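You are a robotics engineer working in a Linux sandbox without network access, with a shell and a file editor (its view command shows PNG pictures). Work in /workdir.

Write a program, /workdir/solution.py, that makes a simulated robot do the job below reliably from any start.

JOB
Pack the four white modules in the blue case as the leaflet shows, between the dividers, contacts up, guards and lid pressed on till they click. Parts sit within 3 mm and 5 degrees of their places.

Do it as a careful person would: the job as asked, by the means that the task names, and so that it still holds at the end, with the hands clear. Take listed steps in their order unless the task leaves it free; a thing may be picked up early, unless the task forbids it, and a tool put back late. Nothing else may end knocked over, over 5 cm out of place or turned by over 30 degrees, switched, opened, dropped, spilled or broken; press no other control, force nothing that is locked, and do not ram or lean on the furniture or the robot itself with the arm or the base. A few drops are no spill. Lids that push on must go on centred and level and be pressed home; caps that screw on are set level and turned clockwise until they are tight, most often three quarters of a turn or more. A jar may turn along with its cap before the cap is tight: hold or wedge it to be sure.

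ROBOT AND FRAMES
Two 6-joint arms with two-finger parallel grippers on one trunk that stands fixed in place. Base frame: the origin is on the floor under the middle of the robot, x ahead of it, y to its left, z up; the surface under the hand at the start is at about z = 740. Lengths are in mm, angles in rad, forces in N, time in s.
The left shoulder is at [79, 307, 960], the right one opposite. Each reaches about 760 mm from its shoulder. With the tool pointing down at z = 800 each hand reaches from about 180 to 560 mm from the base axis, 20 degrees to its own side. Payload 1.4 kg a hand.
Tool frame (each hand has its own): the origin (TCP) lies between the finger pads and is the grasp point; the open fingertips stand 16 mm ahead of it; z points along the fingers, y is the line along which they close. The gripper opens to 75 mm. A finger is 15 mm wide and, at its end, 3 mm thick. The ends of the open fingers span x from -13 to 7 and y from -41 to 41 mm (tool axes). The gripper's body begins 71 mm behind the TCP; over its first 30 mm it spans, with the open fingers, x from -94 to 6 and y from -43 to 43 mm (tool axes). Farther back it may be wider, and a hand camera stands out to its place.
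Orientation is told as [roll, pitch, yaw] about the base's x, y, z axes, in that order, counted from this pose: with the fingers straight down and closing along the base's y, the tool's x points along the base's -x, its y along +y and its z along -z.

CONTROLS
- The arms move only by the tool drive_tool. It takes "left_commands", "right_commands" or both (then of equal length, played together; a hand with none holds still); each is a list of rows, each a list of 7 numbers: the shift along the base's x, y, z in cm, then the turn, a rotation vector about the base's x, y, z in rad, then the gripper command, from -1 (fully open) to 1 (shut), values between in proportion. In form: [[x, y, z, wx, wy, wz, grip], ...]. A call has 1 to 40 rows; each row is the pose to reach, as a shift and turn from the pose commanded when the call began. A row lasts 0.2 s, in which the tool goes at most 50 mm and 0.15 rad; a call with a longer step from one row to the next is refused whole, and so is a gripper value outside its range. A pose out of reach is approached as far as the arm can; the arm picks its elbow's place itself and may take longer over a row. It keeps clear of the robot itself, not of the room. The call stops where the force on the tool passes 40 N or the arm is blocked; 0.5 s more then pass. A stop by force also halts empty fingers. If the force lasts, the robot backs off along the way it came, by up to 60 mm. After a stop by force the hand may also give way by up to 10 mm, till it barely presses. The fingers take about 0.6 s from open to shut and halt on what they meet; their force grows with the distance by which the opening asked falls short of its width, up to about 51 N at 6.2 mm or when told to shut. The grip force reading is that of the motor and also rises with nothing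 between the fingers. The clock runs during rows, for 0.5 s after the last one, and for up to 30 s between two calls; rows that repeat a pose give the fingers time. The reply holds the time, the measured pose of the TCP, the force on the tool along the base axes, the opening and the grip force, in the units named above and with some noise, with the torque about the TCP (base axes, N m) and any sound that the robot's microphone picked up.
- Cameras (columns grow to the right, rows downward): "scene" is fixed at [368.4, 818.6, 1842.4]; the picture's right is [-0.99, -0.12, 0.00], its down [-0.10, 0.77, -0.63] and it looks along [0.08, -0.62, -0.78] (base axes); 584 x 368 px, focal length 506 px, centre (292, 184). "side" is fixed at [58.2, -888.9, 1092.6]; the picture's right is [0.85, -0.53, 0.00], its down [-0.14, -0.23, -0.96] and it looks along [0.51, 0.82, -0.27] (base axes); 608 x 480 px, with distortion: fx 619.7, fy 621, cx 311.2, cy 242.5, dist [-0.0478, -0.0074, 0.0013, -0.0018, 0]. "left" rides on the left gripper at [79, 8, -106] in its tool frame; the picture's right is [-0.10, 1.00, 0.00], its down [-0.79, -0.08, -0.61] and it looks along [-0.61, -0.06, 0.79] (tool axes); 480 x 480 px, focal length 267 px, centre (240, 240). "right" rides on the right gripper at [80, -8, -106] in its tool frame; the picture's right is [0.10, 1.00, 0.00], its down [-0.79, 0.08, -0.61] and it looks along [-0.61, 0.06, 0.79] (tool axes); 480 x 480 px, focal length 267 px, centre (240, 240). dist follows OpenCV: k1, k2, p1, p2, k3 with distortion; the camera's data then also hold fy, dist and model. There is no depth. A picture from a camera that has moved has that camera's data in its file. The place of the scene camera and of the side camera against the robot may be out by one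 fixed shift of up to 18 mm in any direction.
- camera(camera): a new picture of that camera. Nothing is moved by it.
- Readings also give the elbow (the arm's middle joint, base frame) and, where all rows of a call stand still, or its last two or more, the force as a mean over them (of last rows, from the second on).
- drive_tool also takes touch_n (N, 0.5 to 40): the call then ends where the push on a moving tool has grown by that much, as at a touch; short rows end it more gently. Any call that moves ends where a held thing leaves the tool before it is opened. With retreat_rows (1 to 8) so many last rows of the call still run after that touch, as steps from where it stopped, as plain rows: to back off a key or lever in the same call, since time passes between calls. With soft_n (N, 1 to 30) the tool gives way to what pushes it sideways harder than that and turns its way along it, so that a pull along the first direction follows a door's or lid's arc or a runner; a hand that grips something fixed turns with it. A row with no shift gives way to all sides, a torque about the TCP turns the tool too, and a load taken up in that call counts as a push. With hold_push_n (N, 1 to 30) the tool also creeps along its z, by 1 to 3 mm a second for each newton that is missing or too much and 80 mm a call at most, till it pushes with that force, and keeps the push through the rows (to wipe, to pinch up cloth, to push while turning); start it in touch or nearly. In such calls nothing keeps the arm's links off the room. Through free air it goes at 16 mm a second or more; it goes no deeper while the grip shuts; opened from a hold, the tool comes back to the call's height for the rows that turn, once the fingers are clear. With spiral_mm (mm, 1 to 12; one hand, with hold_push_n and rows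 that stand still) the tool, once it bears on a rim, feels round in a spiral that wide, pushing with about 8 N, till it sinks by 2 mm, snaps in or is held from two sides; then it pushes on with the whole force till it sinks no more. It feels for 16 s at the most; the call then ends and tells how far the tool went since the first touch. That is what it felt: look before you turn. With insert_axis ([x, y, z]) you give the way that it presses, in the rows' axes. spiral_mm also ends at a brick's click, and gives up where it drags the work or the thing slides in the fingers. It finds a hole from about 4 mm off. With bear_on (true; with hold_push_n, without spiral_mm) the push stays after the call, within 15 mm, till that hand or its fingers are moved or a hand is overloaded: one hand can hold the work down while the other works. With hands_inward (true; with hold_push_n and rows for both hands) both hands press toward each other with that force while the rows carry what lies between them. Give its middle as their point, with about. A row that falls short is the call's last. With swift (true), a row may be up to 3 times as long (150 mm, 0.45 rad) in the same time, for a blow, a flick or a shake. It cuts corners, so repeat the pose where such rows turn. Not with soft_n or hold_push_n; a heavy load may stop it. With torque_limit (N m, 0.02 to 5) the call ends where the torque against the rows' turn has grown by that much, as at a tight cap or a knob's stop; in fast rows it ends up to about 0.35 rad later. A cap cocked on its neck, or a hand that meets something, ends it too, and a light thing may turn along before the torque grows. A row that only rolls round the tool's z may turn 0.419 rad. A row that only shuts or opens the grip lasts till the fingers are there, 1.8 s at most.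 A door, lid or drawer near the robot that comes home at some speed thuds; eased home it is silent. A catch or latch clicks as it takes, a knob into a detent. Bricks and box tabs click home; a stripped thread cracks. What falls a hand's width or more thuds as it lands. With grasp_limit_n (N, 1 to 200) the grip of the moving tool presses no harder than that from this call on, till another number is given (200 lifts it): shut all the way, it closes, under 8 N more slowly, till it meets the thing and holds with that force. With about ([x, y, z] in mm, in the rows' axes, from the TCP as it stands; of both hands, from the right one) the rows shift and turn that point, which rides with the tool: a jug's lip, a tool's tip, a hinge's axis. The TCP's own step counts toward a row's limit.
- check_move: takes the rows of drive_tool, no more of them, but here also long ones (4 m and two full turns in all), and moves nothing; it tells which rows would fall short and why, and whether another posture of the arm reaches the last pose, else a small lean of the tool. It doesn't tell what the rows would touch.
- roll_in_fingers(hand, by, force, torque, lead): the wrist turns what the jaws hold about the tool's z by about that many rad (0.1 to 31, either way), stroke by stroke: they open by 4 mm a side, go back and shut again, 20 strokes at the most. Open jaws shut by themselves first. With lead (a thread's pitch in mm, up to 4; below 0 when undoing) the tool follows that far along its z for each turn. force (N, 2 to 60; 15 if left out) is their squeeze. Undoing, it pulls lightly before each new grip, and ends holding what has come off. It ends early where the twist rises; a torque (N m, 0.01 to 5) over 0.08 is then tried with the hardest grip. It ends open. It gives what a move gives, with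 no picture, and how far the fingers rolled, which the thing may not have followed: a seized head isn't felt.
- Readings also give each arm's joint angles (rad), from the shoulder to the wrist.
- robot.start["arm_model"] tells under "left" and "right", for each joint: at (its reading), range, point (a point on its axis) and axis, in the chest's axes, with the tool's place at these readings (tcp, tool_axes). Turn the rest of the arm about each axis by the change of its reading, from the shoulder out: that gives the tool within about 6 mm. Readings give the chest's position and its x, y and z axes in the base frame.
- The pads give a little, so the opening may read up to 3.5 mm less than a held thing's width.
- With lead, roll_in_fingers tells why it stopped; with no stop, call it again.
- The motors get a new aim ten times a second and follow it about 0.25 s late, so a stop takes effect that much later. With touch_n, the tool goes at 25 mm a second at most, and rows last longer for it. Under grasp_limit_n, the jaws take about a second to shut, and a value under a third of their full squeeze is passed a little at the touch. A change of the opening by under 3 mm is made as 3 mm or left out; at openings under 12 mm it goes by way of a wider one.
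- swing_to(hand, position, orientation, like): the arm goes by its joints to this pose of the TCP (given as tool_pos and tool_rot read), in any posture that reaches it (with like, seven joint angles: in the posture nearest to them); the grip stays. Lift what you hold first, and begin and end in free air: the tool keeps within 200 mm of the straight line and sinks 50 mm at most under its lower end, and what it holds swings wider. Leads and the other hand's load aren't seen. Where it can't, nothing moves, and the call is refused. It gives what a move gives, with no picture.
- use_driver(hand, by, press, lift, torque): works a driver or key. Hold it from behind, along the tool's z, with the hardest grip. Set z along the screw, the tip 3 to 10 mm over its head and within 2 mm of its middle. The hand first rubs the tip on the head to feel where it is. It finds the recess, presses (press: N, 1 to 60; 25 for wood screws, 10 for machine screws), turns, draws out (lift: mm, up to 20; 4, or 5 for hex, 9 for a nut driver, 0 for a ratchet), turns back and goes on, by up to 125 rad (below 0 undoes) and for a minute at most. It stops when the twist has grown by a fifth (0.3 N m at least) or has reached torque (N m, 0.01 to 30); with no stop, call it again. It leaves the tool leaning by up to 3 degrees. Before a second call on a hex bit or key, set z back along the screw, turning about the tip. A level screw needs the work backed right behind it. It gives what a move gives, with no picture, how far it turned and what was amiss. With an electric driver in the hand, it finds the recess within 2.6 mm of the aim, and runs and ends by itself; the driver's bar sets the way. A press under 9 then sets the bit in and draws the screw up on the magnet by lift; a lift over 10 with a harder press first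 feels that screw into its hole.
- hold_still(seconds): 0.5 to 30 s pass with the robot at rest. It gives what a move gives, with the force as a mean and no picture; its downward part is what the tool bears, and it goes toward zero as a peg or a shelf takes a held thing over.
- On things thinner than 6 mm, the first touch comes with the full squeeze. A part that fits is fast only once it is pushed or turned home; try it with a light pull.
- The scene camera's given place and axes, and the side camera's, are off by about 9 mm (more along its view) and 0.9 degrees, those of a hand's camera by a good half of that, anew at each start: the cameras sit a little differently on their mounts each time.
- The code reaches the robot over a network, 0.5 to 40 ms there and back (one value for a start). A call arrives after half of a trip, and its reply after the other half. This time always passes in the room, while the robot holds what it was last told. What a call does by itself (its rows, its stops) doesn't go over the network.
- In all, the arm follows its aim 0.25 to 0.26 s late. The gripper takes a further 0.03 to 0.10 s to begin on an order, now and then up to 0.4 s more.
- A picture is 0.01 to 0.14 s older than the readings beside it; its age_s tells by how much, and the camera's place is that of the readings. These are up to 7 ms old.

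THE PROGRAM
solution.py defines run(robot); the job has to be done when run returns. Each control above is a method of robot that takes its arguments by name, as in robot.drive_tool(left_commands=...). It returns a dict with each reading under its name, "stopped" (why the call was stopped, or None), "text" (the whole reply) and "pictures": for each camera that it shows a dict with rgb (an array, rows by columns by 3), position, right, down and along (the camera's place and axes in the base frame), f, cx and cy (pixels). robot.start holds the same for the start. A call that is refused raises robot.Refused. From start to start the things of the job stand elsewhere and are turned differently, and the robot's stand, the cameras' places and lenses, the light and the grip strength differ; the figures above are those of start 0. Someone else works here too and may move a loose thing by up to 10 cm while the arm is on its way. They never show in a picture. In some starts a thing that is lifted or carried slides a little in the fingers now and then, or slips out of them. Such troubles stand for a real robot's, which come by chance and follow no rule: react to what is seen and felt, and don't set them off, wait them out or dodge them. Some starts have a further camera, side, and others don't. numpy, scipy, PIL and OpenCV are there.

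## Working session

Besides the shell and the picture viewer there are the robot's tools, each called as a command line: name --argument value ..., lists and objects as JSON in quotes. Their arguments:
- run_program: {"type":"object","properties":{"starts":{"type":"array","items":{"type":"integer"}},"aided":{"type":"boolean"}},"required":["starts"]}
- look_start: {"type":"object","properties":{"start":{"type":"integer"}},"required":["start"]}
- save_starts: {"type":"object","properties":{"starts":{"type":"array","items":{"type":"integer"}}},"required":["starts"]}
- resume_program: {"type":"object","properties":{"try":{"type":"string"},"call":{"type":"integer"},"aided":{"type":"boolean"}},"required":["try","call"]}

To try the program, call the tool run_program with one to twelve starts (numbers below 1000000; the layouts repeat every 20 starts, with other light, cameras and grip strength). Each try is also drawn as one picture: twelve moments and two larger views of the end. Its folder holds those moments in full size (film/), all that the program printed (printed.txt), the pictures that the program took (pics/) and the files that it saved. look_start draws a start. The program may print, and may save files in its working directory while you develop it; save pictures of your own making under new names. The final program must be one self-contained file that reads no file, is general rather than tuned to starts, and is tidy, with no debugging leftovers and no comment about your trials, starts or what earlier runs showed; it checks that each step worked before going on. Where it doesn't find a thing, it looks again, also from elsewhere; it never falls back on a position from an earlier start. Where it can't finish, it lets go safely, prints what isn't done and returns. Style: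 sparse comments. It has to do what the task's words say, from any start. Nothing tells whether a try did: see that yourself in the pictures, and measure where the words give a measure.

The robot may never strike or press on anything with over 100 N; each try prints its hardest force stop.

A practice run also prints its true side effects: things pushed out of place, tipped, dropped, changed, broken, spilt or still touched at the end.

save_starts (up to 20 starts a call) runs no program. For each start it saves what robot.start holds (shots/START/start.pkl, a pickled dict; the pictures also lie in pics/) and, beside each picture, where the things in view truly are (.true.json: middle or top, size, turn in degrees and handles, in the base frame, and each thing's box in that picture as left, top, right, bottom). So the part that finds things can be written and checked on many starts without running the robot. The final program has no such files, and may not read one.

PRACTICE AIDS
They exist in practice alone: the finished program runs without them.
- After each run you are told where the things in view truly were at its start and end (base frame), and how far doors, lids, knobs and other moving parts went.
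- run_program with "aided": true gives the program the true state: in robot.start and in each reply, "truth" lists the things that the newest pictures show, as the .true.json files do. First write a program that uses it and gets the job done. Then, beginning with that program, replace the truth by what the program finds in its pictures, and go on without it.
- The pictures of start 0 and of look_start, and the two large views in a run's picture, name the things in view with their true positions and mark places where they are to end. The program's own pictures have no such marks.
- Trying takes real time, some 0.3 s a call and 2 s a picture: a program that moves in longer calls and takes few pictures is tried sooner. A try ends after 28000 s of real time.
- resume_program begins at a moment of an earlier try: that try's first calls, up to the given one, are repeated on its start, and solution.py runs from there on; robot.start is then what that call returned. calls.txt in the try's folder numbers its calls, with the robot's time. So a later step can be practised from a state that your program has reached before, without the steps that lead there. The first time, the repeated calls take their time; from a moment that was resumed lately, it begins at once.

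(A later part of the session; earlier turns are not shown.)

View /workdir/runs/046_start251/film.png

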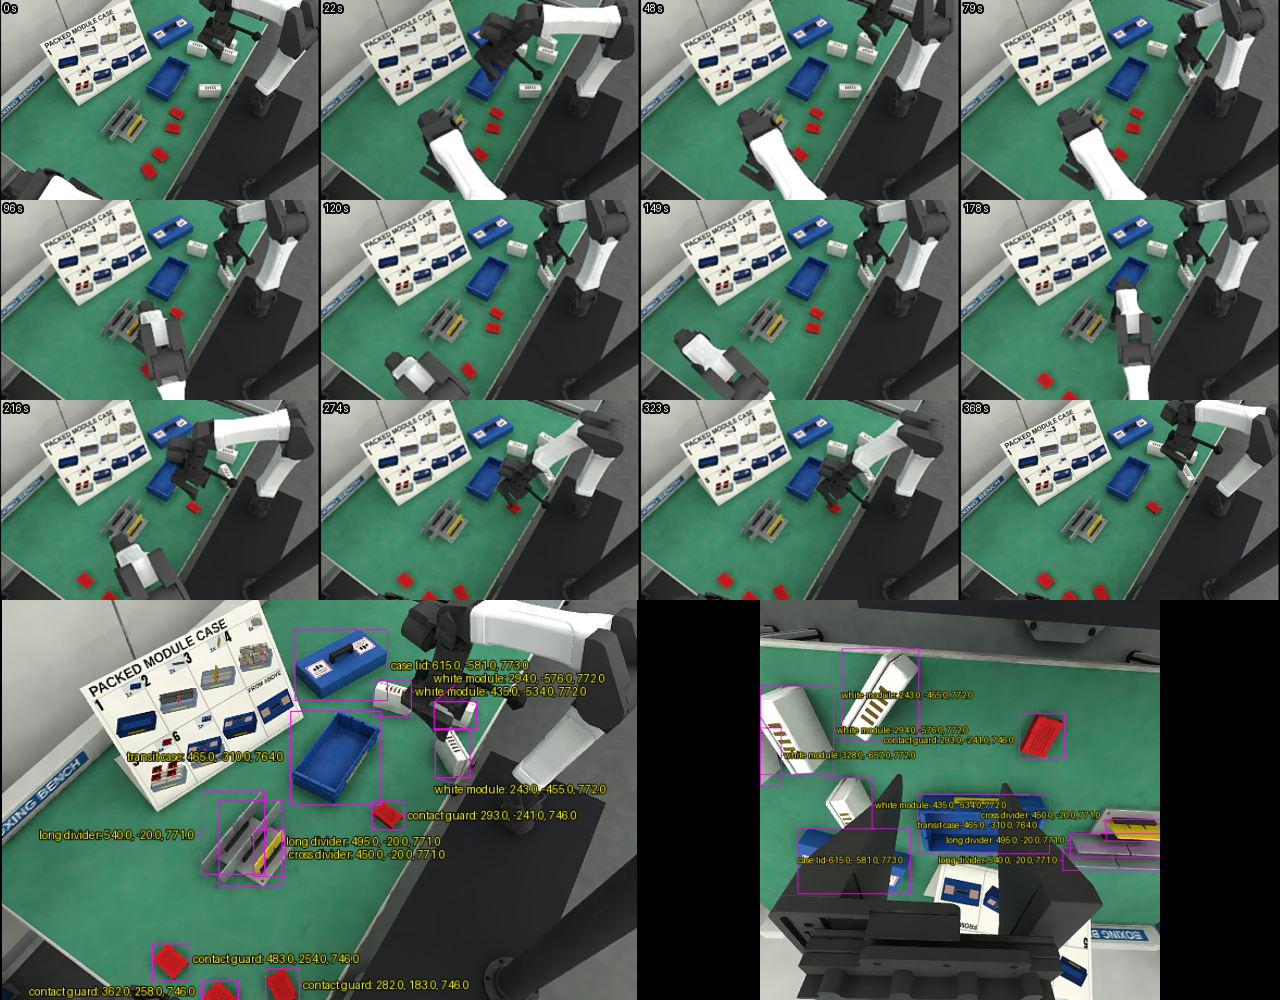

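```bash
cd /workdir && ls && ls src dev && wc -l src/*.py && cat src/i_job.py
```

```text
dev
pics
runs
shots
solution.py
src
start0
view
dev:
an1.py
an2.py
an3.py
base0.py
base1.py
bias.py
bl.py
build.py
cal_case.pkl
cal_guard.pkl
cal_lid.pkl
cal_module.pkl
cal_rack.pkl
calib.py
cmd.py
data.py
dbg.py
dr.sh
drift.py
drift2.py
ed.py
err.py
fake.py
final_a.py
fr.py
geo.py
gf.py
inj.py
jl.py
kd.pkl
kin.py
lay.py
layouts.py
lib.py
mont.py
n.sh
near.py
old.py
plot.py
pull.py
rake.py
rec.py
replay.py
res.py
res.txt
res_do.py
s.sh
seated.py
sh.py
shapes0.py
shares.py
solution38.py
solution44.py
solution45.py
src17
src19
src31
src33
src36
src37
src44
src45
st.py
stance.py
t1.py
t10.py
t11.py
t12.py
t13.py
t14.py
t15.py
t2.py
t3.py
t4.py
t5.py
t6.py
t7.py
t8.py
t9.py
tint.py
tint2.py
tip.py
tip2.py
tow.py
tugs.py
turnmap.py
tx.py
vis0.py
x1.py
x2.py
x3.py
x4.py
x5.py
zoom.py

src:
a_math.py
b_shapes.py
c_vision.py
d_arm.py
e_filter.py
f_hand.py
g_world.py
h_plans.py
i_job.py
   75 src/a_math.py
  105 src/b_shapes.py
  259 src/c_vision.py
  178 src/d_arm.py
  148 src/e_filter.py
  248 src/f_hand.py
  176 src/g_world.py
  179 src/h_plans.py
  509 src/i_job.py
 1877 total
LOOKOUTS = [((270, 170, 970), 0, 0.05), ((350, 170, 1030), 0, 0.4), ((340, 500, 1030), 0.2, 0.4),
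            ((260, 500, 970), 0.15, 0.05)]
SHIFTS = (0, 0, 0), (40, 50, -30), (20, -50, 20), (70, 0, -60)
PLATES, CLICKING = (LONG, CROSS), (GUARD, LID)
# Offsets along and across a part, tried in turn where it does not find its opening.
PROBES = np.array([(0, 0), (0, 0), (0, 1), (0, -1), (1, 0), (-1, 0),
                   (0, 2), (0, -2), (1, 1), (-1, -1), (1, -1), (-1, 1)])


class Handling(World):
    """Finding, taking and moving things on the bench."""

    def look_out(self, hand, lookout, shift):
        position, yaw, lean = lookout
        side = np.sign(hand.linkage.base[1])
        hand.go(tool_pose(np.add(position, shift) * (1, side, 1), side * yaw, lean))
        view = self.snap(hand)
        self.find_ends(view)
        return view

    def calibrate(self):
        for hand in self.hands:
            hand.anchor()
        for hand in self.hands:
            views = [View(self.robot.start['pictures'][hand.side], np.eye(4))]
            for shift in SHIFTS:
                views += [self.look_out(hand, lookout, shift) for lookout in LOOKOUTS[::-1]]
                if self.find_fingers(hand, views[-5:]):
                    break
            else:
                raise Mishap(f'the {hand.side} camera does not show its fingers')

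    def missing(self):
        return [thing for thing in self.things if thing.parent is None and not (thing.known and thing.sightings > 1)]

    def survey(self):
        """Looks round, from other places each time, till everything has been seen twice."""
        def detour(option):
            hand, ((x, y, _), _, lean) = option
            middle = (x + 50 + 300 * lean, y * np.sign(hand.linkage.base[1]))
            return min(norm(thing.pose[:2, 3] - middle) for thing in self.missing()) + 300 * bool(hand.held)

        for shift in SHIFTS:
            options = list(itertools.product(self.hands, LOOKOUTS))
            while options and self.missing():
                hand, lookout = options.pop(options.index(min(options, key=detour)))
                view = self.look_out(hand, lookout, shift)
                self.study(view)
                if lookout is LOOKOUTS[0] and self.front is None:
                    self.find_front(view)
        if self.missing():
            raise Lost(f'a {self.missing()[0].shape.name} cannot be found')
        self.surveyed = True

    def look(self, hands, roots):
        """Verdicts on these things and what they hold. On things on the bench, the last hand has the last word."""
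        verdicts = {}
        for view in [self.snap(hand) for hand in hands][::-1]:
            for thing, verdict in self.measure(view, roots).items():
                if verdicts.get(thing) is None or verdict and thing.parent:
                    verdicts[thing] = verdict
        return verdicts

    def landmarks(self, thing):
        others = [other for other in self.known([thing.root]) if other.parent is None]
        return [thing.root, *sorted(others, key=lambda other: norm(other.pose[:3, 3] - thing.pose[:3, 3]))[:2]]

    def hover(self, hand, thing, grasp, height):
        """Goes over a grasp and checks that the thing is still there."""
        hand.make_room([hand.reach(thing.pose @ grasp)])
        hand.go(thing.pose @ grasp, height)
        if not self.look([hand], self.landmarks(thing))[thing.root]:
            thing.root.known = False
            thing.failures.append((hand, grasp[:3, :3]))
            hand.rise(70)
            self.study(self.snap(hand), [thing.root.shape])
            raise Mishap(f'the {thing.shape.name} is not where it was')

    def pick(self, plan):
        hand, thing, hold = plan.hand, plan.thing, HOLDS[plan.thing.shape]
        hand.grip = grip_for(plan.opening)
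        for height in (35, 14):
            self.hover(hand, thing, plan.grasp, hold.depth + height)
        aim, source, rest = thing.pose @ plan.grasp, thing.parent, thing.local
        hand.go(hand.on_arc(aim, 3))
        hand.align(aim, TIP, 0.8)
        hand.sink(apply(aim, TIP)[2], TIP)
        if source is self.rack:
            hand.pinch(apply(aim, TIP)[2])
        else:
            hand.relax()
            hand.close(hold.force)
        note('pick error', untwist(inv(aim) @ hand.pose), hand.q[2])
        offset = untwist(inv(hand.pose) @ thing.pose @ plan.grip) * (1, 0, 1, 0, 1, 0)
        thing.put(hand, twist(offset) @ inv(plan.grip), SLID)
        hand.held, hand.clicks, thing.plan = thing, 0, plan
        if source is self.rack and not hand.draw_out(hold.force) or not hand.holds():
            note('width', hand.width)
            thing.failures.append((hand, plan.grasp[:3, :3]))
            self.release(hand, source, rest, SEATED if source else 2 * SHIFTED)
            raise Mishap(f'the {thing.shape.name} did not come with the fingers')

    def release(self, hand, parent, local, spread):
        thing, hand.held = hand.held, None
        thing.put(parent, local, spread)
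        with contextlib.suppress(Mishap):
            hand.relax()
            hand.open_to(thing.plan.width + 16)
        hand.rise(HOLDS[thing.shape].depth + 25)

    def release_on_bench(self, hand):
        t = hand.held.pose
        self.release(hand, None, flat_pose(*t[:2, 3], yaw_of(t)), 2 * SHIFTED)

    def put_down(self, hand, goal):
        thing = hand.held
        hand.go(goal @ inv(thing.local), 20)
        self.look([hand], self.landmarks(thing))
        hand.go(goal @ inv(thing.local), 4)
        hand.sink(TABLE - 3, thing.local[:3, 3], force=2)
        self.release_on_bench(hand)
        self.look([hand], self.landmarks(thing))

    def set_aside(self, thing, route=None):
        plan = plan_carry(self, [thing], free_spots(self, thing, route), ANYHOW)
        if plan is None:
            raise Mishap(f'there is no way to set a {thing.shape.name} aside')
        note('ASIDE', thing, plan.hand.side, thing.pose[:2, 3], plan.goal[:2, 3], turn_vector(plan.grasp[:3, :3] @ DOWN))
        self.pick(plan)
        self.put_down(plan.hand, plan.goal)

    def stand_up(self):
        """Gives fallen modules one quarter turn after another till their contacts are up."""
        for _ in range(10):
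            fallen = [thing for thing in self.known() if thing.shape in NEXT]
            for hand in self.hands:
                hand.safe = SAFE + 30 * bool(fallen)
            if not fallen:
                return
            thing = fallen[0]
            plan, shape, change = plan_turn(self, thing)
            if plan is None:
                break
            note('TURN', [*NEXT, MODULE].index(thing.shape), [*NEXT, MODULE].index(shape), plan.hand.side, thing.pose[:2, 3], plan.goal[:2, 3], plan.grasp[:3, 2])
            thing.failures.append((plan.hand, plan.grasp[:3, :3]))
            self.pick(plan)
            thing.shape = shape
            thing.put(plan.hand, thing.local @ inv(change), SLID)
            self.put_down(plan.hand, plan.goal)
            thing.sightings, thing.failures = 0, []
            self.survey()
        raise Lost('a fallen module cannot be stood up')

    def drag(self, plan, press=0):
        hand, route = plan.hand, plan.goal
        start = inv(flat_pose(*route[0])) @ hand.pose
        path = [hand.solve(flat_pose(*place) @ start) for place in route[1:]]
        path = [q for q in path if q is not None]
        hand.make_room(path)
        hand.follow([q + hand.flex(q, np.array([0, 0, -press]), TIP) for q in path], free=False)

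    def fetch_case(self, slack=0):
        """Slides the case to where both arms reach it, its long side toward the robot."""
        case, nearest = self.case, max(self.front + 66, 345)
        goals = [(x, y, np.pi / 2 + yaw,
                  max(x - nearest, 20 * (nearest - x)) / 100 + (y * (x - 300) / 3500) ** 2 + abs(yaw))
                 for x in nearest + np.array([-16, -8, 0, 20]) if x > self.front + 60
                 for y in (-45, -25, -5, 15, 35) for yaw in (0, -0.15, 0.15)]
        tips = [((x, y, 39), 0) for x in (0, 35, -35, 70, -70) for y in (51.9, -51.9)]
        tips += [((x, y, 39), np.pi / 2) for y in (0, 33, -33) for x in (101.7, -101.7)]
        width, modules = 3, [thing for thing in self.family(case) if thing.shape is MODULE]
        if len(modules) == 4:
            # No room is left for a finger inside the walls.
            width, tips = 33, [((*module.local[:2, 3], 57), 0) for module in modules]
        grips = [grip_pose(tip, yaw - half, lean)
                 for lean in (0, 0.2, -0.2, 0.4) for tip, yaw in tips for half in (0, np.pi)]
        for _ in range(12):
            x, y = case.pose[:2, 3]
            if (max(nearest - 26, self.front + 50) - slack < x < nearest + 35 + slack and abs(y + 5) < 55 + slack
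                    and abs(wrap(yaw_of(case.pose) - np.pi / 2, np.pi)) < 0.25 + slack / 100):
                return
            plan, blockers = plan_slide(self, case, goals, grips, width)
            if plan is None:
                return
            note('SLIDE', plan.hand.side, plan.goal[[0, 7, -1]], blockers)
            if blockers:
                self.set_aside(blockers[0], plan.goal)
                continue
            self.pick(plan)
            self.drag(plan)
            self.release_on_bench(plan.hand)
            plan.hand.rise(50)
            self.study(self.snap(plan.hand), [CASE])
            self.survey()
        raise Mishap('the case cannot be brought within reach')

    def fetch_lid(self):
        """Draws the lid closer by its handle or, where that is out of reach, by pressing on its near edge."""
        lid, far = self.lid, np.sign(self.lid.pose[0, 1])
        way = lid.pose[:2, 1] * far
        places = [lid.pose[:2, 3] - pull * way + (0, y) for pull in np.arange(30, 260, 15) for y in (0, -25, 25)]
        goals = [(*place, yaw_of(lid.pose), abs(self.remoteness(place) - 440) / 50) for place in places]
        for press in (0, 6):
            tips = [((0, -38 * far, 40) if press else (0, far * (22 + 18 * np.tan(lean)), 46), lean)
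                    for lean in (0.3, 0.45, 0.6, 0.7, 0.8, 0.9, 1.0)]
            plan, _ = plan_slide(self, lid, goals, [grip_pose(tip, far * np.pi / 2, lean) for tip, lean in tips], 12)
            if plan:
                break
        else:
            raise Mishap('there is no way to bring the lid within reach')
        hand = plan.hand
        note('RAKE', press, plan.goal[[0, 7, -1]], turn_vector(plan.grasp[:3, :3] @ DOWN))
        hand.grip = grip_for(plan.opening)
        self.hover(hand, lid, plan.grasp, 40)
        aim = lid.pose @ plan.grasp
        hand.go(aim, 4)
        hand.sink(apply(aim, TIP)[2] - press, TIP)
        if press:
            hand.push(press, TIP)
        self.drag(plan, press)
        hand.go(pose(np.r_[12 * way, 6]) @ hand.pose, free=False)
        hand.rise(60)
        lid.put(None, pose(np.r_[12 * way, 0]) @ flat_pose(*plan.goal[-1]), 3 * SHIFTED)
        self.study(self.snap(hand), [LID])
        self.survey()


class Fitting:
    """A held part and its seat; lead is an allowance along the part for what it will drift."""

    def __init__(self, hand, parent, local):
        self.hand, self.thing, self.parent, self.local, self.lead = hand, hand.held, parent, local, 0.0

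    @property
    def seat(self):
        return self.parent.pose @ self.local

    @property
    def foot(self):
        return self.thing.local[:3, 3]

    def aim(self, height, x=0.0, y=0.0):
        return self.seat @ pose((self.lead + x, y, height)) @ inv(self.thing.local)

    def error(self):
        return untwist(inv(self.seat) @ self.thing.pose)

    def height(self):
        return apply(inv(self.seat) @ self.thing.pose, self.thing.shape.box[::2])[:, 2].max()

    def clicked(self):
        return self.thing.shape in CLICKING and self.hand.clicks > 0


class Job(Handling):
    """The packing itself."""

    def __init__(self, robot):
        super().__init__(robot)
        self.packed = []

    def post_watcher(self, hand, tools):
        """Brings the other hand's camera to where it sees the case beside the working hand."""
        watcher, target = hand.other, apply(self.case.pose, (0, 0, 55))
        balls = np.vstack([hand.balls(q) for q in [hand.q, *map(hand.solve, tools)] if q is not None])
        x, y, z = apply(inv(watcher.camera.pose), target)
        if gap(watcher.balls(watcher.q), balls) >= hand.berth and abs(y / z + 0.38) < 0.12 and abs(x / z) < 0.25:
            return
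        for _ in range(2):
            q = plan_watch(watcher, target, balls)
            note('watch', q)
            if q is not None:
                return watcher.travel(q)
            watcher.follow(watcher.route(watcher.home))

    def inspect(self, hand, jolt=0.2):
        """Both cameras measure the held thing against the case."""
        thing = hand.held
        thing.loosen(jolt * SLID)
        self.case.loosen(0.5 * jolt * SHIFTED)
        verdicts = self.look([hand, hand.other], [self.case, thing])
        if not verdicts[self.case]:
            self.case.known = False
            raise Mishap('the case is not where it was')
        if not verdicts[thing] or not hand.holds():
            raise Mishap(f'the {thing.shape.name} is not seen in the fingers')

    def enter(self, fitting, entry, free):
        """Lines the part up just over an opening and lowers it in."""
        hand, thing = fitting.hand, fitting.thing

        def aim():
            x, y = 0.85 * PROBES[thing.misses % len(PROBES)]
            if thing.shape is LID and free:
                guards = [guard for guard in self.family(self.case) if guard.shape is GUARD]
                sides = np.vstack([apply(inv(fitting.seat) @ guard.pose, GUARD.box) for guard in guards])[:, 1]
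                y += (sides.min() + sides.max()) / 2
            return fitting.aim(entry, x, y)

        for _ in range(6):
            hand.go(hand.on_arc(aim(), 6), free=free)
            hand.align(aim(), fitting.foot, 1.0, clear=3)
            for _ in range(3):
                self.inspect(hand)
                before = thing.pose
                note('near', fitting.error() * MILLI)
                hand.align(aim(), fitting.foot, 0.5, clear=2)
                if norm(thing.pose[:2, 3] - before[:2, 3]) < 1.5:
                    break
            hand.sink(fitting.seat[2, 3] + entry + 2.5, fitting.foot)
            hand.align(aim(), fitting.foot, 0.5, clear=0)
            note('aligned', fitting.error() * MILLI, untwist(inv(fitting.seat) @ aim() @ thing.local)[:2])
            hand.sink(fitting.seat[2, 3] + entry - 6, fitting.foot, force=3 + min(thing.misses, 3))
            self.inspect(hand, 1)
            note('in', fitting.height() < entry - 2, fitting.error() * MILLI)
            thing.misses += 1
            if fitting.height() < entry - 2:
                thing.misses = 0
                return
        raise Mishap(f'the {thing.shape.name} does not go in')

    def press(self, fitting):
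        """Pushes harder and harder till the part is home."""
        hand, shape = fitting.hand, fitting.thing.shape
        for force in (5, 10, 15, 20, 24, 28) if shape in CLICKING else (5, 10, 15):
            if force > 20:
                hand.close(max(HOLDS[shape].force, 40))
            hand.push(force, apply(fitting.thing.local, (0, 0, shape.height)))
            note('push', force, fitting.error() * MILLI)
            if hand.clicks if shape in CLICKING else fitting.height() < 1:
                return True
        hand.relax()
        self.inspect(hand, 2)
        note('pressed', fitting.error() * MILLI)
        return shape not in CLICKING and fitting.error()[2] < 9

    def insert(self, fitting):
        hand, shape = fitting.hand, fitting.thing.shape
        entries = HOLDS[shape].entries
        hand.go(fitting.aim(entries[0]), 22)
        self.post_watcher(hand, [fitting.aim(0)])
        self.inspect(hand, 1)
        note('hover', fitting.error() * MILLI)
        # Parts drift toward the shoulder as they go down: a guard along its module, a module across its play.
        allowance = apply(inv(fitting.seat) @ hand.on_arc(fitting.aim(entries[0]), 3.2), fitting.foot)[:2]
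        fitting.lead = allowance[0] * (shape is GUARD)
        for _ in range(3):
            for entry in entries:
                self.enter(fitting, entry, free=entry == entries[0])
            lead, fitting.lead = fitting.lead, 0
            home = fitting.aim(0, *allowance * (shape is MODULE))
            hand.feed(home, 0, fitting.foot, [(0, 0, -force) for force in (0, 3, 6, 10)])
            note('down', lead, fitting.error() * MILLI)
            offset = fitting.error()[0] * (shape is GUARD)
            if fitting.clicked() or abs(offset) < 1.9 and self.press(fitting):
                return
            fitting.lead = lead - 0.6 * offset
            hand.relax()
            hand.rise(entries[0] + 5)
        raise Mishap(f'the {shape.name} does not go home')

    def find_seated(self, fitting):
        """Looks for a part that has left the fingers: in its seat, or caught at an opening over it."""
        hand, thing = fitting.hand, fitting.thing
        heights = (0,) if fitting.clicked() else (0, *HOLDS[thing.shape].entries)

        def support(height):
            thing.put(fitting.parent, above(fitting.local, height), SEATED)
            self.case.loosen(SHIFTED)
            fits = []
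            for view in views:
                self.measure(view, [self.case])
                fits.append(thing.fit)
            note('seated', share(fits), fitting.error() * MILLI)
            return share(fits)

        for _ in range(3):
            views = [self.snap(each) for each in (hand, hand.other)][::-1]
            if support(0) > 0.8 or support(max(heights, key=support)) > 0.55:
                return
            hand.rise(20)
        self.lose(thing)
        raise Mishap(f'the {thing.shape.name} does not sit in its place')

    def seat(self, fitting):
        hand, thing = fitting.hand, fitting.thing
        try:
            if not fitting.clicked():
                self.insert(fitting)
        except Mishap:
            # A part that slips out right over its seat may well have dropped into it.
            if hand.holds() or norm(fitting.error()[:2]) > 12:
                raise
            note('SLIPPED', fitting.error() * MILLI)
        note('pushed', hand.clicks, fitting.error() * MILLI)
        # A stop on the way out is no reason to take the part up again.
        with contextlib.suppress(Mishap):
            self.release(hand, fitting.parent, fitting.local, SEATED)
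        if hand.adrift:
            hand.anchor()
        self.find_seated(fitting)
        if not fitting.clicked() and (thing.shape in CLICKING or fitting.error()[2] > 3):
            raise Mishap(f'the {thing.shape.name} is not home')

    def take(self, shape, parent, places):
        """Picks up a part of this shape with a hand that can bring it to its seat."""
        for thing in self.family(self.case)[1:]:
            if thing not in self.packed:
                return self.pick(thing.plan._replace(grasp=thing.plan.grip))
        things = [thing for thing in self.known() if thing.shape is shape and thing.parent in (None, self.rack)]
        if shape is LONG:
            things = [max(things, key=lambda thing: thing.pose[0, 3])]
        for _ in range(4):
            plan = plan_carry(self, things, [parent.pose @ place for place in places], HOLDS[shape].slants)
            if plan:
                note('PACK', shape.name, plan.hand.side, plan.thing.pose[:3, 3], turn_vector(plan.grasp[:3, :3] @ DOWN))
                return self.pick(plan)
            self.fetch_case(slack=12)
            if shape is LID:
                self.fetch_lid()
            elif shape not in PLATES:
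                self.set_aside(things[0])
        raise Mishap(f'no hand can take a {shape.name} to its place')

    def pack(self, shape, parent, place):
        places = [place @ half for half in HALVES]
        self.fetch_case(slack=30)
        if not any(hand.held for hand in self.hands):
            self.take(shape, parent, places)
        hand = self.left if self.left.held else self.right
        thing = hand.held
        ways = [(hand.solve(parent.pose @ local @ inv(thing.local)), local) for local in places]
        ways = [(abs(q[5]), local) for q, local in ways if q is not None]
        if not ways:
            self.fetch_case()
            raise Mishap(f'the {shape.name} cannot be brought to its place')
        self.seat(Fitting(hand, parent, min(ways, key=lambda way: way[0])[1]))
        self.packed.append(thing)

    def regain(self, failures):
        """Frees the arms after a mishap and finds what has gone astray."""
        for hand in sorted(self.hands[::(-1) ** failures], key=lambda hand: hand.adrift):
            if hand.held and not hand.holds():
                note('DROPPED', hand.held, hand.held.pose[:3, 3])
                self.lose(hand.held)
                hand.held = None
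            elif hand.held is self.case:
                self.release_on_bench(hand)
            if hand.held and hand.held.shape in CLICKING and hand.clicks:
                continue
            if hand.adrift:
                if hand.lowest(hand.q) < SAFE:
                    hand.rise(25)
                hand.anchor()
            if hand.held and (hand.held.plan.aside or failures in (3, 6) and hand.held.shape not in PLATES):
                self.let_go(hand)
            elif failures > 1:
                hand.follow(hand.route(hand.home))
        self.survey()
        if not any(hand.held for hand in self.hands):
            self.stand_up()

    def attempt(self, step, *details):
        for failures in range(10):
            try:
                self.regain(failures)
                return step(*details)
            except Mishap as mishap:
                note('MISHAP', mishap)
                if failures == 9 or isinstance(mishap, Lost):
                    raise

    def let_go(self, hand):
        """Sets down what a hand still holds, and clears it away."""
        if hand.held is self.case or hand.held and hand.clicks:
            self.release_on_bench(hand)
        elif hand.held:
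            plan = hand.held.plan
            spots = [plan.goal] * plan.aside + free_spots(self, hand.held)
            spots = [spot for spot in spots if approach(hand, spot @ inv(hand.held.local), 20)]
            if spots:
                self.put_down(hand, spots[0])
            else:
                hand.sink(TABLE, hand.held.local[:3, 3])
                self.release_on_bench(hand)
        hand.travel(hand.home)

    def work(self):
        stages = [(LONG, pose((0, y, 4.5))) for y in (14.4, -14.4)] + [(CROSS, flat_pose(0, 0, np.pi / 2, 4.5))]
        stages += [(MODULE, pose((x, y, 3))) for x in (49.5, -49.5) for y in (33.2, -33.2)]
        stages += [(GUARD, pose((0, 0, 52.7)))] * 4 + [(LID, pose((0, 0, 37)))]
        try:
            self.calibrate()
            self.attempt(self.fetch_case)
            for shape, place in stages:
                # Each guard goes on the module that was packed four steps before it.
                self.attempt(self.pack, shape, self.packed[-4] if shape is GUARD else self.case, place)
        except Mishap as mishap:
            left = collections.Counter(shape.name for shape, _ in stages[len(self.packed):])
            print(f'Stopped: {mishap}. Not packed:', ', '.join(f'{count} x {name}' for name, count in left.items()))
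        else:
            print('The case is packed and its lid has clicked.')
        for hand in sorted(self.hands, key=lambda hand: bool(hand.held)) * 2:
            with contextlib.suppress(Mishap):
                self.let_go(hand)


def run(robot):
    Job(robot).work()
```

```bash
cd /workdir && cat src/h_plans.py
```

```text
HALF_TURN = flat_pose(0, 0, np.pi, 0)
HALVES = np.eye(4), HALF_TURN
TIP = np.array([0, 0, FINGERTIP])
Plan = collections.namedtuple('Plan', 'hand thing grasp grip width opening goal aside', defaults=[True])
# Leans and tilts of the fingers in degrees, the most upright first.
LEANING = [(lean, 0) for lean in (0, 8, -8, 16, -16, 24, -24, 32)]
TILTING = sorted(itertools.product((0, 8, -8, 16, -16), range(-22, 23, 2)), key=lambda s: s[0] ** 2 + 3 * s[1] ** 2)
ANYHOW = [(lean, tilt) for tilt in (0, 4, -4, 8, -8, 12, -12) for lean, _ in LEANING]
# The shift keeps the fingers between the long dividers; entries are heights at which a part has to find its way in.
Hold = collections.namedtuple('Hold', 'width depth shift force slants entries')
HOLDS = {LONG: Hold(3.1, 11, 0, 60, TILTING, (43,)), CROSS: Hold(3.1, 11, -3.5, 60, TILTING, (44, 23)),
         MODULE: Hold(32.4, 14, 0, 30, LEANING, (45,)), GUARD: Hold(38.4, 9.5, 0, 28, LEANING, (11.5,)),
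         LID: Hold(15.4, 19, 0, 60, LEANING[:5], (34, 11)), CASE: Hold(3.0, 8, 0, 40, (), ()),
         ON_SIDE: Hold(64, 19, 0, 40, (), (0,)), **dict.fromkeys((ON_END, ON_TOP), Hold(32.4, 28, 0, 40, (), (0,)))}


def grip_pose(tip, yaw, lean, tilt=0.0):
    """Tool pose with the fingertips' lowest corner at the height of tip, leaning about the closing line."""
    axes = turn((0, 0, yaw)) @ turn((tilt, 0, 0)) @ turn((0, -lean, 0)) @ DOWN
    return pose(np.add(tip, (0, 0, 5 * abs(np.sin(lean)))), axes) @ pose(-TIP)


def clearance(points, tools, things):
    """Least distance of points that ride with the tool from these things."""
    cloud = np.vstack([apply(tool, points) for tool in tools])
    return min([thing.shape.distance(apply(inv(thing.pose), cloud)).min() for thing in things] + [99.0])


def approach(hand, tool, straight, bend=0.0):
    """Tool poses over this one, if the arm can come straight down that far with some room in its joints."""
    ends = [hand.solve(above(tool, height), 0.04) for height in (0, straight)]
    if any(q is None or q[2] < bend for q in ends):
        return None
    return [hand.tool(q) for q in hand.upward(ends[0], 60)[::2]]


def spent(hand, thing, grasp):
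    """Whether much the same grasp has failed twice."""
    return sum(who is hand and np.allclose(grasp[:3, :3], axes, atol=0.1) for who, axes in thing.failures) > 1


def plan_carry(world, things, goals, slants):
    """The most upright grip by which one of these things can be taken to one of the goals."""
    shape = things[0].shape
    hold, hands = HOLDS[shape], [hand for hand in world.hands if not hand.held]
    for play, least, bend in ((24, 7, STRETCHED), (16, 5, 0.7), (12, 3, 0), (10, 0, 0)):
        fingers = hand_shape(round(hold.width + play)).points
        for (lean, tilt), yaw, thing, hand in itertools.product(np.radians(slants), (0, np.pi), things, hands):
            # Tilted fingers wedge a plate in its slot, the more the deeper they hold it.
            depth = hold.depth - (thing.parent is world.rack) * min(22 * abs(tilt), 3.2)
            tip = (hold.shift * np.cos(yaw), 0, shape.height - depth)
            grasp, grip = grip_pose(tip, yaw, lean, tilt), grip_pose(tip, yaw, lean)
            tools, others = approach(hand, thing.pose @ grasp, 14, bend), world.known([thing])
            if tools is None or spent(hand, thing, grasp) or clearance(fingers, tools, others) < least:
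                continue
            for goal in goals:
                inside = thing.shape.distance(goal[:3, 3] - world.case.pose[:3, 3]) < 70
                tools = approach(hand, goal @ grip, max(hold.entries) + 14, max(bend, 0.7))
                if tools and clearance(fingers, tools, [t for t in others if not inside or t.parent is None
                                                        and t is not world.case]) > least:
                    return Plan(hand, thing, grasp, grip, hold.width, hold.width + play, goal, aside=not inside)
    return None


def footprint(thing):
    x, y = thing.shape.half[:2]
    corners = np.array([(x, y, 0), (-x, y, 0), (-x, -y, 0), (x, -y, 0), (x, y, 0)])
    return apply(thing.pose, np.vstack([np.linspace(a, b, int(norm(b - a) / 12) + 2)
                                        for a, b in itertools.pairwise(corners)]))[:, :2]


def passing(shape, places, points):
    """Least distance of points from a shape's footprint at each place (x, y, yaw)."""
    offset = (points @ (1, 1j) - (places[..., :2] @ (1, 1j))[..., None]) * np.exp(-1j * places[..., 2:])
    return np.maximum(np.abs(offset.real) - shape.half[0], np.abs(offset.imag) - shape.half[1]).min(-1)


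def plan_slide(world, thing, goals, grips, width):
    """A way along the bench to one of the goals (x, y, yaw, cost), a grip for it, and what has to make room."""
    shape, start = thing.shape, np.r_[thing.pose[:2, 3], yaw_of(thing.pose)]
    goals = np.array(goals, float)
    goals[:, 2] = start[2] + wrap(goals[:, 2] - start[2], np.pi)
    swerves = np.array(list(itertools.product((0, -45, 45, -80), (0, -45, 45, -110, 110), (0, -0.5, 0.5))))
    routes, costs = [], []
    for goal, swerve in itertools.product(goals, swerves):
        via = (start + goal[:3]) / 2 + swerve * (1, 1, goal[2] - start[2])
        routes.append(np.vstack([np.linspace(start, via, 8), np.linspace(via, goal[:3], 8)[1:]]))
        costs.append(goal[3] + 0.002 * norm(swerve[:2]) + 0.05 * abs(swerve[2]))
    routes, costs = np.array(routes), np.array(costs)
    depth = np.abs(np.cos(routes[..., 2])) * shape.half[0] + np.abs(np.sin(routes[..., 2])) * shape.half[1]
    far = routes[..., 0] + depth
    costs[(far.max(1) > far[:, 0] + 5) | ((routes[..., 0] - depth).min(1) < world.front - 20)] = np.inf
    others, blocks = [other for other in world.known([thing]) if other.parent in (None, world.rack)], []
    for other in others:
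        distance, small = passing(shape, routes, footprint(other)), other.shape in (GUARD, MODULE)
        blocks.append((distance.min(1) < min(18, distance[0, 0] - 3)) | (distance[:, -1] < (45 if small else 12)))
        costs[blocks[-1]] += 1 + max(0, world.remoteness(other.pose[:2, 3]) - 470) / 25 if small else np.inf
    # Only the three best ways to each goal are worth a look.
    best = (np.argsort(costs.reshape(len(goals), -1))[:, :3] + len(swerves) * np.arange(len(goals))[:, None]).ravel()
    fingers = hand_shape(width + 24).points
    holds = [(grip, hand) for grip in grips if clearance(fingers, [thing.pose @ grip], world.family(thing)[1:]) > 0.5
             for hand in world.hands[::-1] if not hand.held and not spent(hand, thing, grip)]
    for bend in (0.8, 0.65, 0):
        within = [(grip, hand) for grip, hand in holds if approach(hand, thing.pose @ grip, 14, bend)]
        for k in sorted(best[np.isfinite(costs[best])], key=costs.__getitem__):
            blockers = [other for other, block in zip(others, blocks) if block[k]]
            for grip, hand in within:
                tools = [flat_pose(*place) @ grip for place in routes[k]]
                if all(approach(hand, tool, 14, bend) for tool in (tools[-1], *tools[2:-1:3])):
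                    tools += approach(hand, thing.pose @ grip, 14)
                    if clearance(fingers, tools, [other for other in others if other not in blockers]) > 8:
                        return Plan(hand, thing, grip, grip, width, width + 24, routes[k]), blockers
    return None, []


def free_spots(world, thing, route=None, count=8):
    """Poses on the bench with room round them, the best few before each arm."""
    found = []
    for side in (1, -1):
        spots = np.array(list(itertools.product(np.arange(world.front + 50, 500, 20), side * np.arange(150, 700, 20))))
        places = np.c_[spots, np.arctan2(spots[:, 1] - 300 * side, spots[:, 0] - 60)]
        room = np.min([passing(thing.shape, places, footprint(other)) for other in world.known([thing])], axis=0)
        room[(spots[:, 1] < world.ends[0] + 75) | (spots[:, 1] > world.ends[1] - 75)] = 0
        if route is not None:
            room = np.minimum(room, [passing(CASE, route, spot[None]).min() - thing.shape.half[0] for spot in spots])
        cost = np.maximum(65 - room, 0) + 0.02 * norm(spots - (360, 260 * side), axis=1)
        found += [(cost[k], flat_pose(*places[k])) for k in np.argsort(cost)[:count] if room[k] > 25]
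    return [spot @ half for _, spot in sorted(found, key=lambda item: item[0]) for half in HALVES]


def has_room(world, hand, tool, thing, points):
    """Whether a leaning hand can come down to this pose, clear of the robot's body and of other things."""
    tools = apply(tool, points)[:, 0].min() > 165 and approach(hand, tool, 20, STRETCHED)
    return tools and clearance(points, tools, world.known([thing])) > 12


def plan_turn(world, thing):
    """A quarter turn of a fallen module, or else a move to a handier spot: plan, new shape and change of frame."""
    shape, hold, fingers = thing.shape, HOLDS[thing.shape], hand_shape(75).points
    hand, turns = world.left if thing.pose[1, 3] > 0 else world.right, []
    spots = [spot for spot in free_spots(world, thing, count=50) if spot[1, 3] * thing.pose[1, 3] > 0]
    spots = [spot @ flat_pose(0, 0, yaw, 0) for yaw in np.radians((90, 45, 135, 0)) for spot in spots]
    for lean, half, yaw in itertools.product(np.radians((40, 48, 32, 56)), HALVES, (0, np.pi)):
        change = NEXT[shape].stance @ half @ inv(shape.stance)
        way = change[2, 0]
        grasp = grip_pose((way * (shape.half[0] - 26), 0, shape.height - hold.depth), yaw, -way * lean * np.cos(yaw))
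        if spent(hand, thing, grasp) or min(apply(t, fingers)[:, 2].min() for t in (grasp, change @ grasp)) < 11:
            continue
        laden = np.vstack([fingers, apply(inv(grasp), shape.points)])
        goal = next((spot for spot in spots if has_room(world, hand, spot @ change @ grasp, thing, laden)), None)
        if goal is not None:
            if has_room(world, hand, thing.pose @ grasp, thing, fingers):
                return Plan(hand, thing, grasp, grasp, hold.width, 75, goal), NEXT[shape], change
            turns.append(grasp)
    counts = [sum(bool(has_room(world, hand, spot @ grasp, thing, fingers)) for grasp in turns) for spot in spots[::3]]
    handy = [spot for spot, count in zip(spots[::3], counts) if count > max(counts) / 2]
    return plan_carry(world, [thing], handy, ANYHOW), shape, np.eye(4)


def plan_watch(hand, target, balls):
    """Joint angles from which this hand's camera sees the target from the side, clear of the other arm."""
    heading = np.arctan2(*(target - hand.linkage.base)[1::-1])
    options = itertools.product(
        (270, 310, 350, 400), np.arange(-1.0, 1.01, 0.2), (0.45, 0.6, 0.75), (0, 0.5, -0.5, 1, -1))
    for distance, bearing, height, roll in sorted(
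            options, key=lambda o: o[0] / 60 + abs(o[1]) + 2 * abs(o[2] - 0.6) + 0.4 * abs(o[3])):
        way = turn((0, 0, heading + bearing)) @ turn((0, height, 0))[:, 0]
        axes = turn(way * roll) @ tool_pose(0, heading + bearing, 1.3 - height)[:3, :3]
        q = hand.solve(pose(target - distance * way, axes) @ pose(-hand.camera.local[:3, 3]), 0.1)
        if q is None or hand.lowest(q) < SAFE:
            continue
        own = hand.balls(q)
        if gap(own[15:], np.r_[hand.linkage.base[:2], 990, 70][None]) < 10:
            continue
        if gap(own, balls) < hand.berth + 5 or (own[:, 0] - own[:, 3])[np.abs(own[:, 1]) < 230].min(initial=999) < 110:
            continue
        if hand.other.clear_of(hand.route(q)):
            return q
    return None
```

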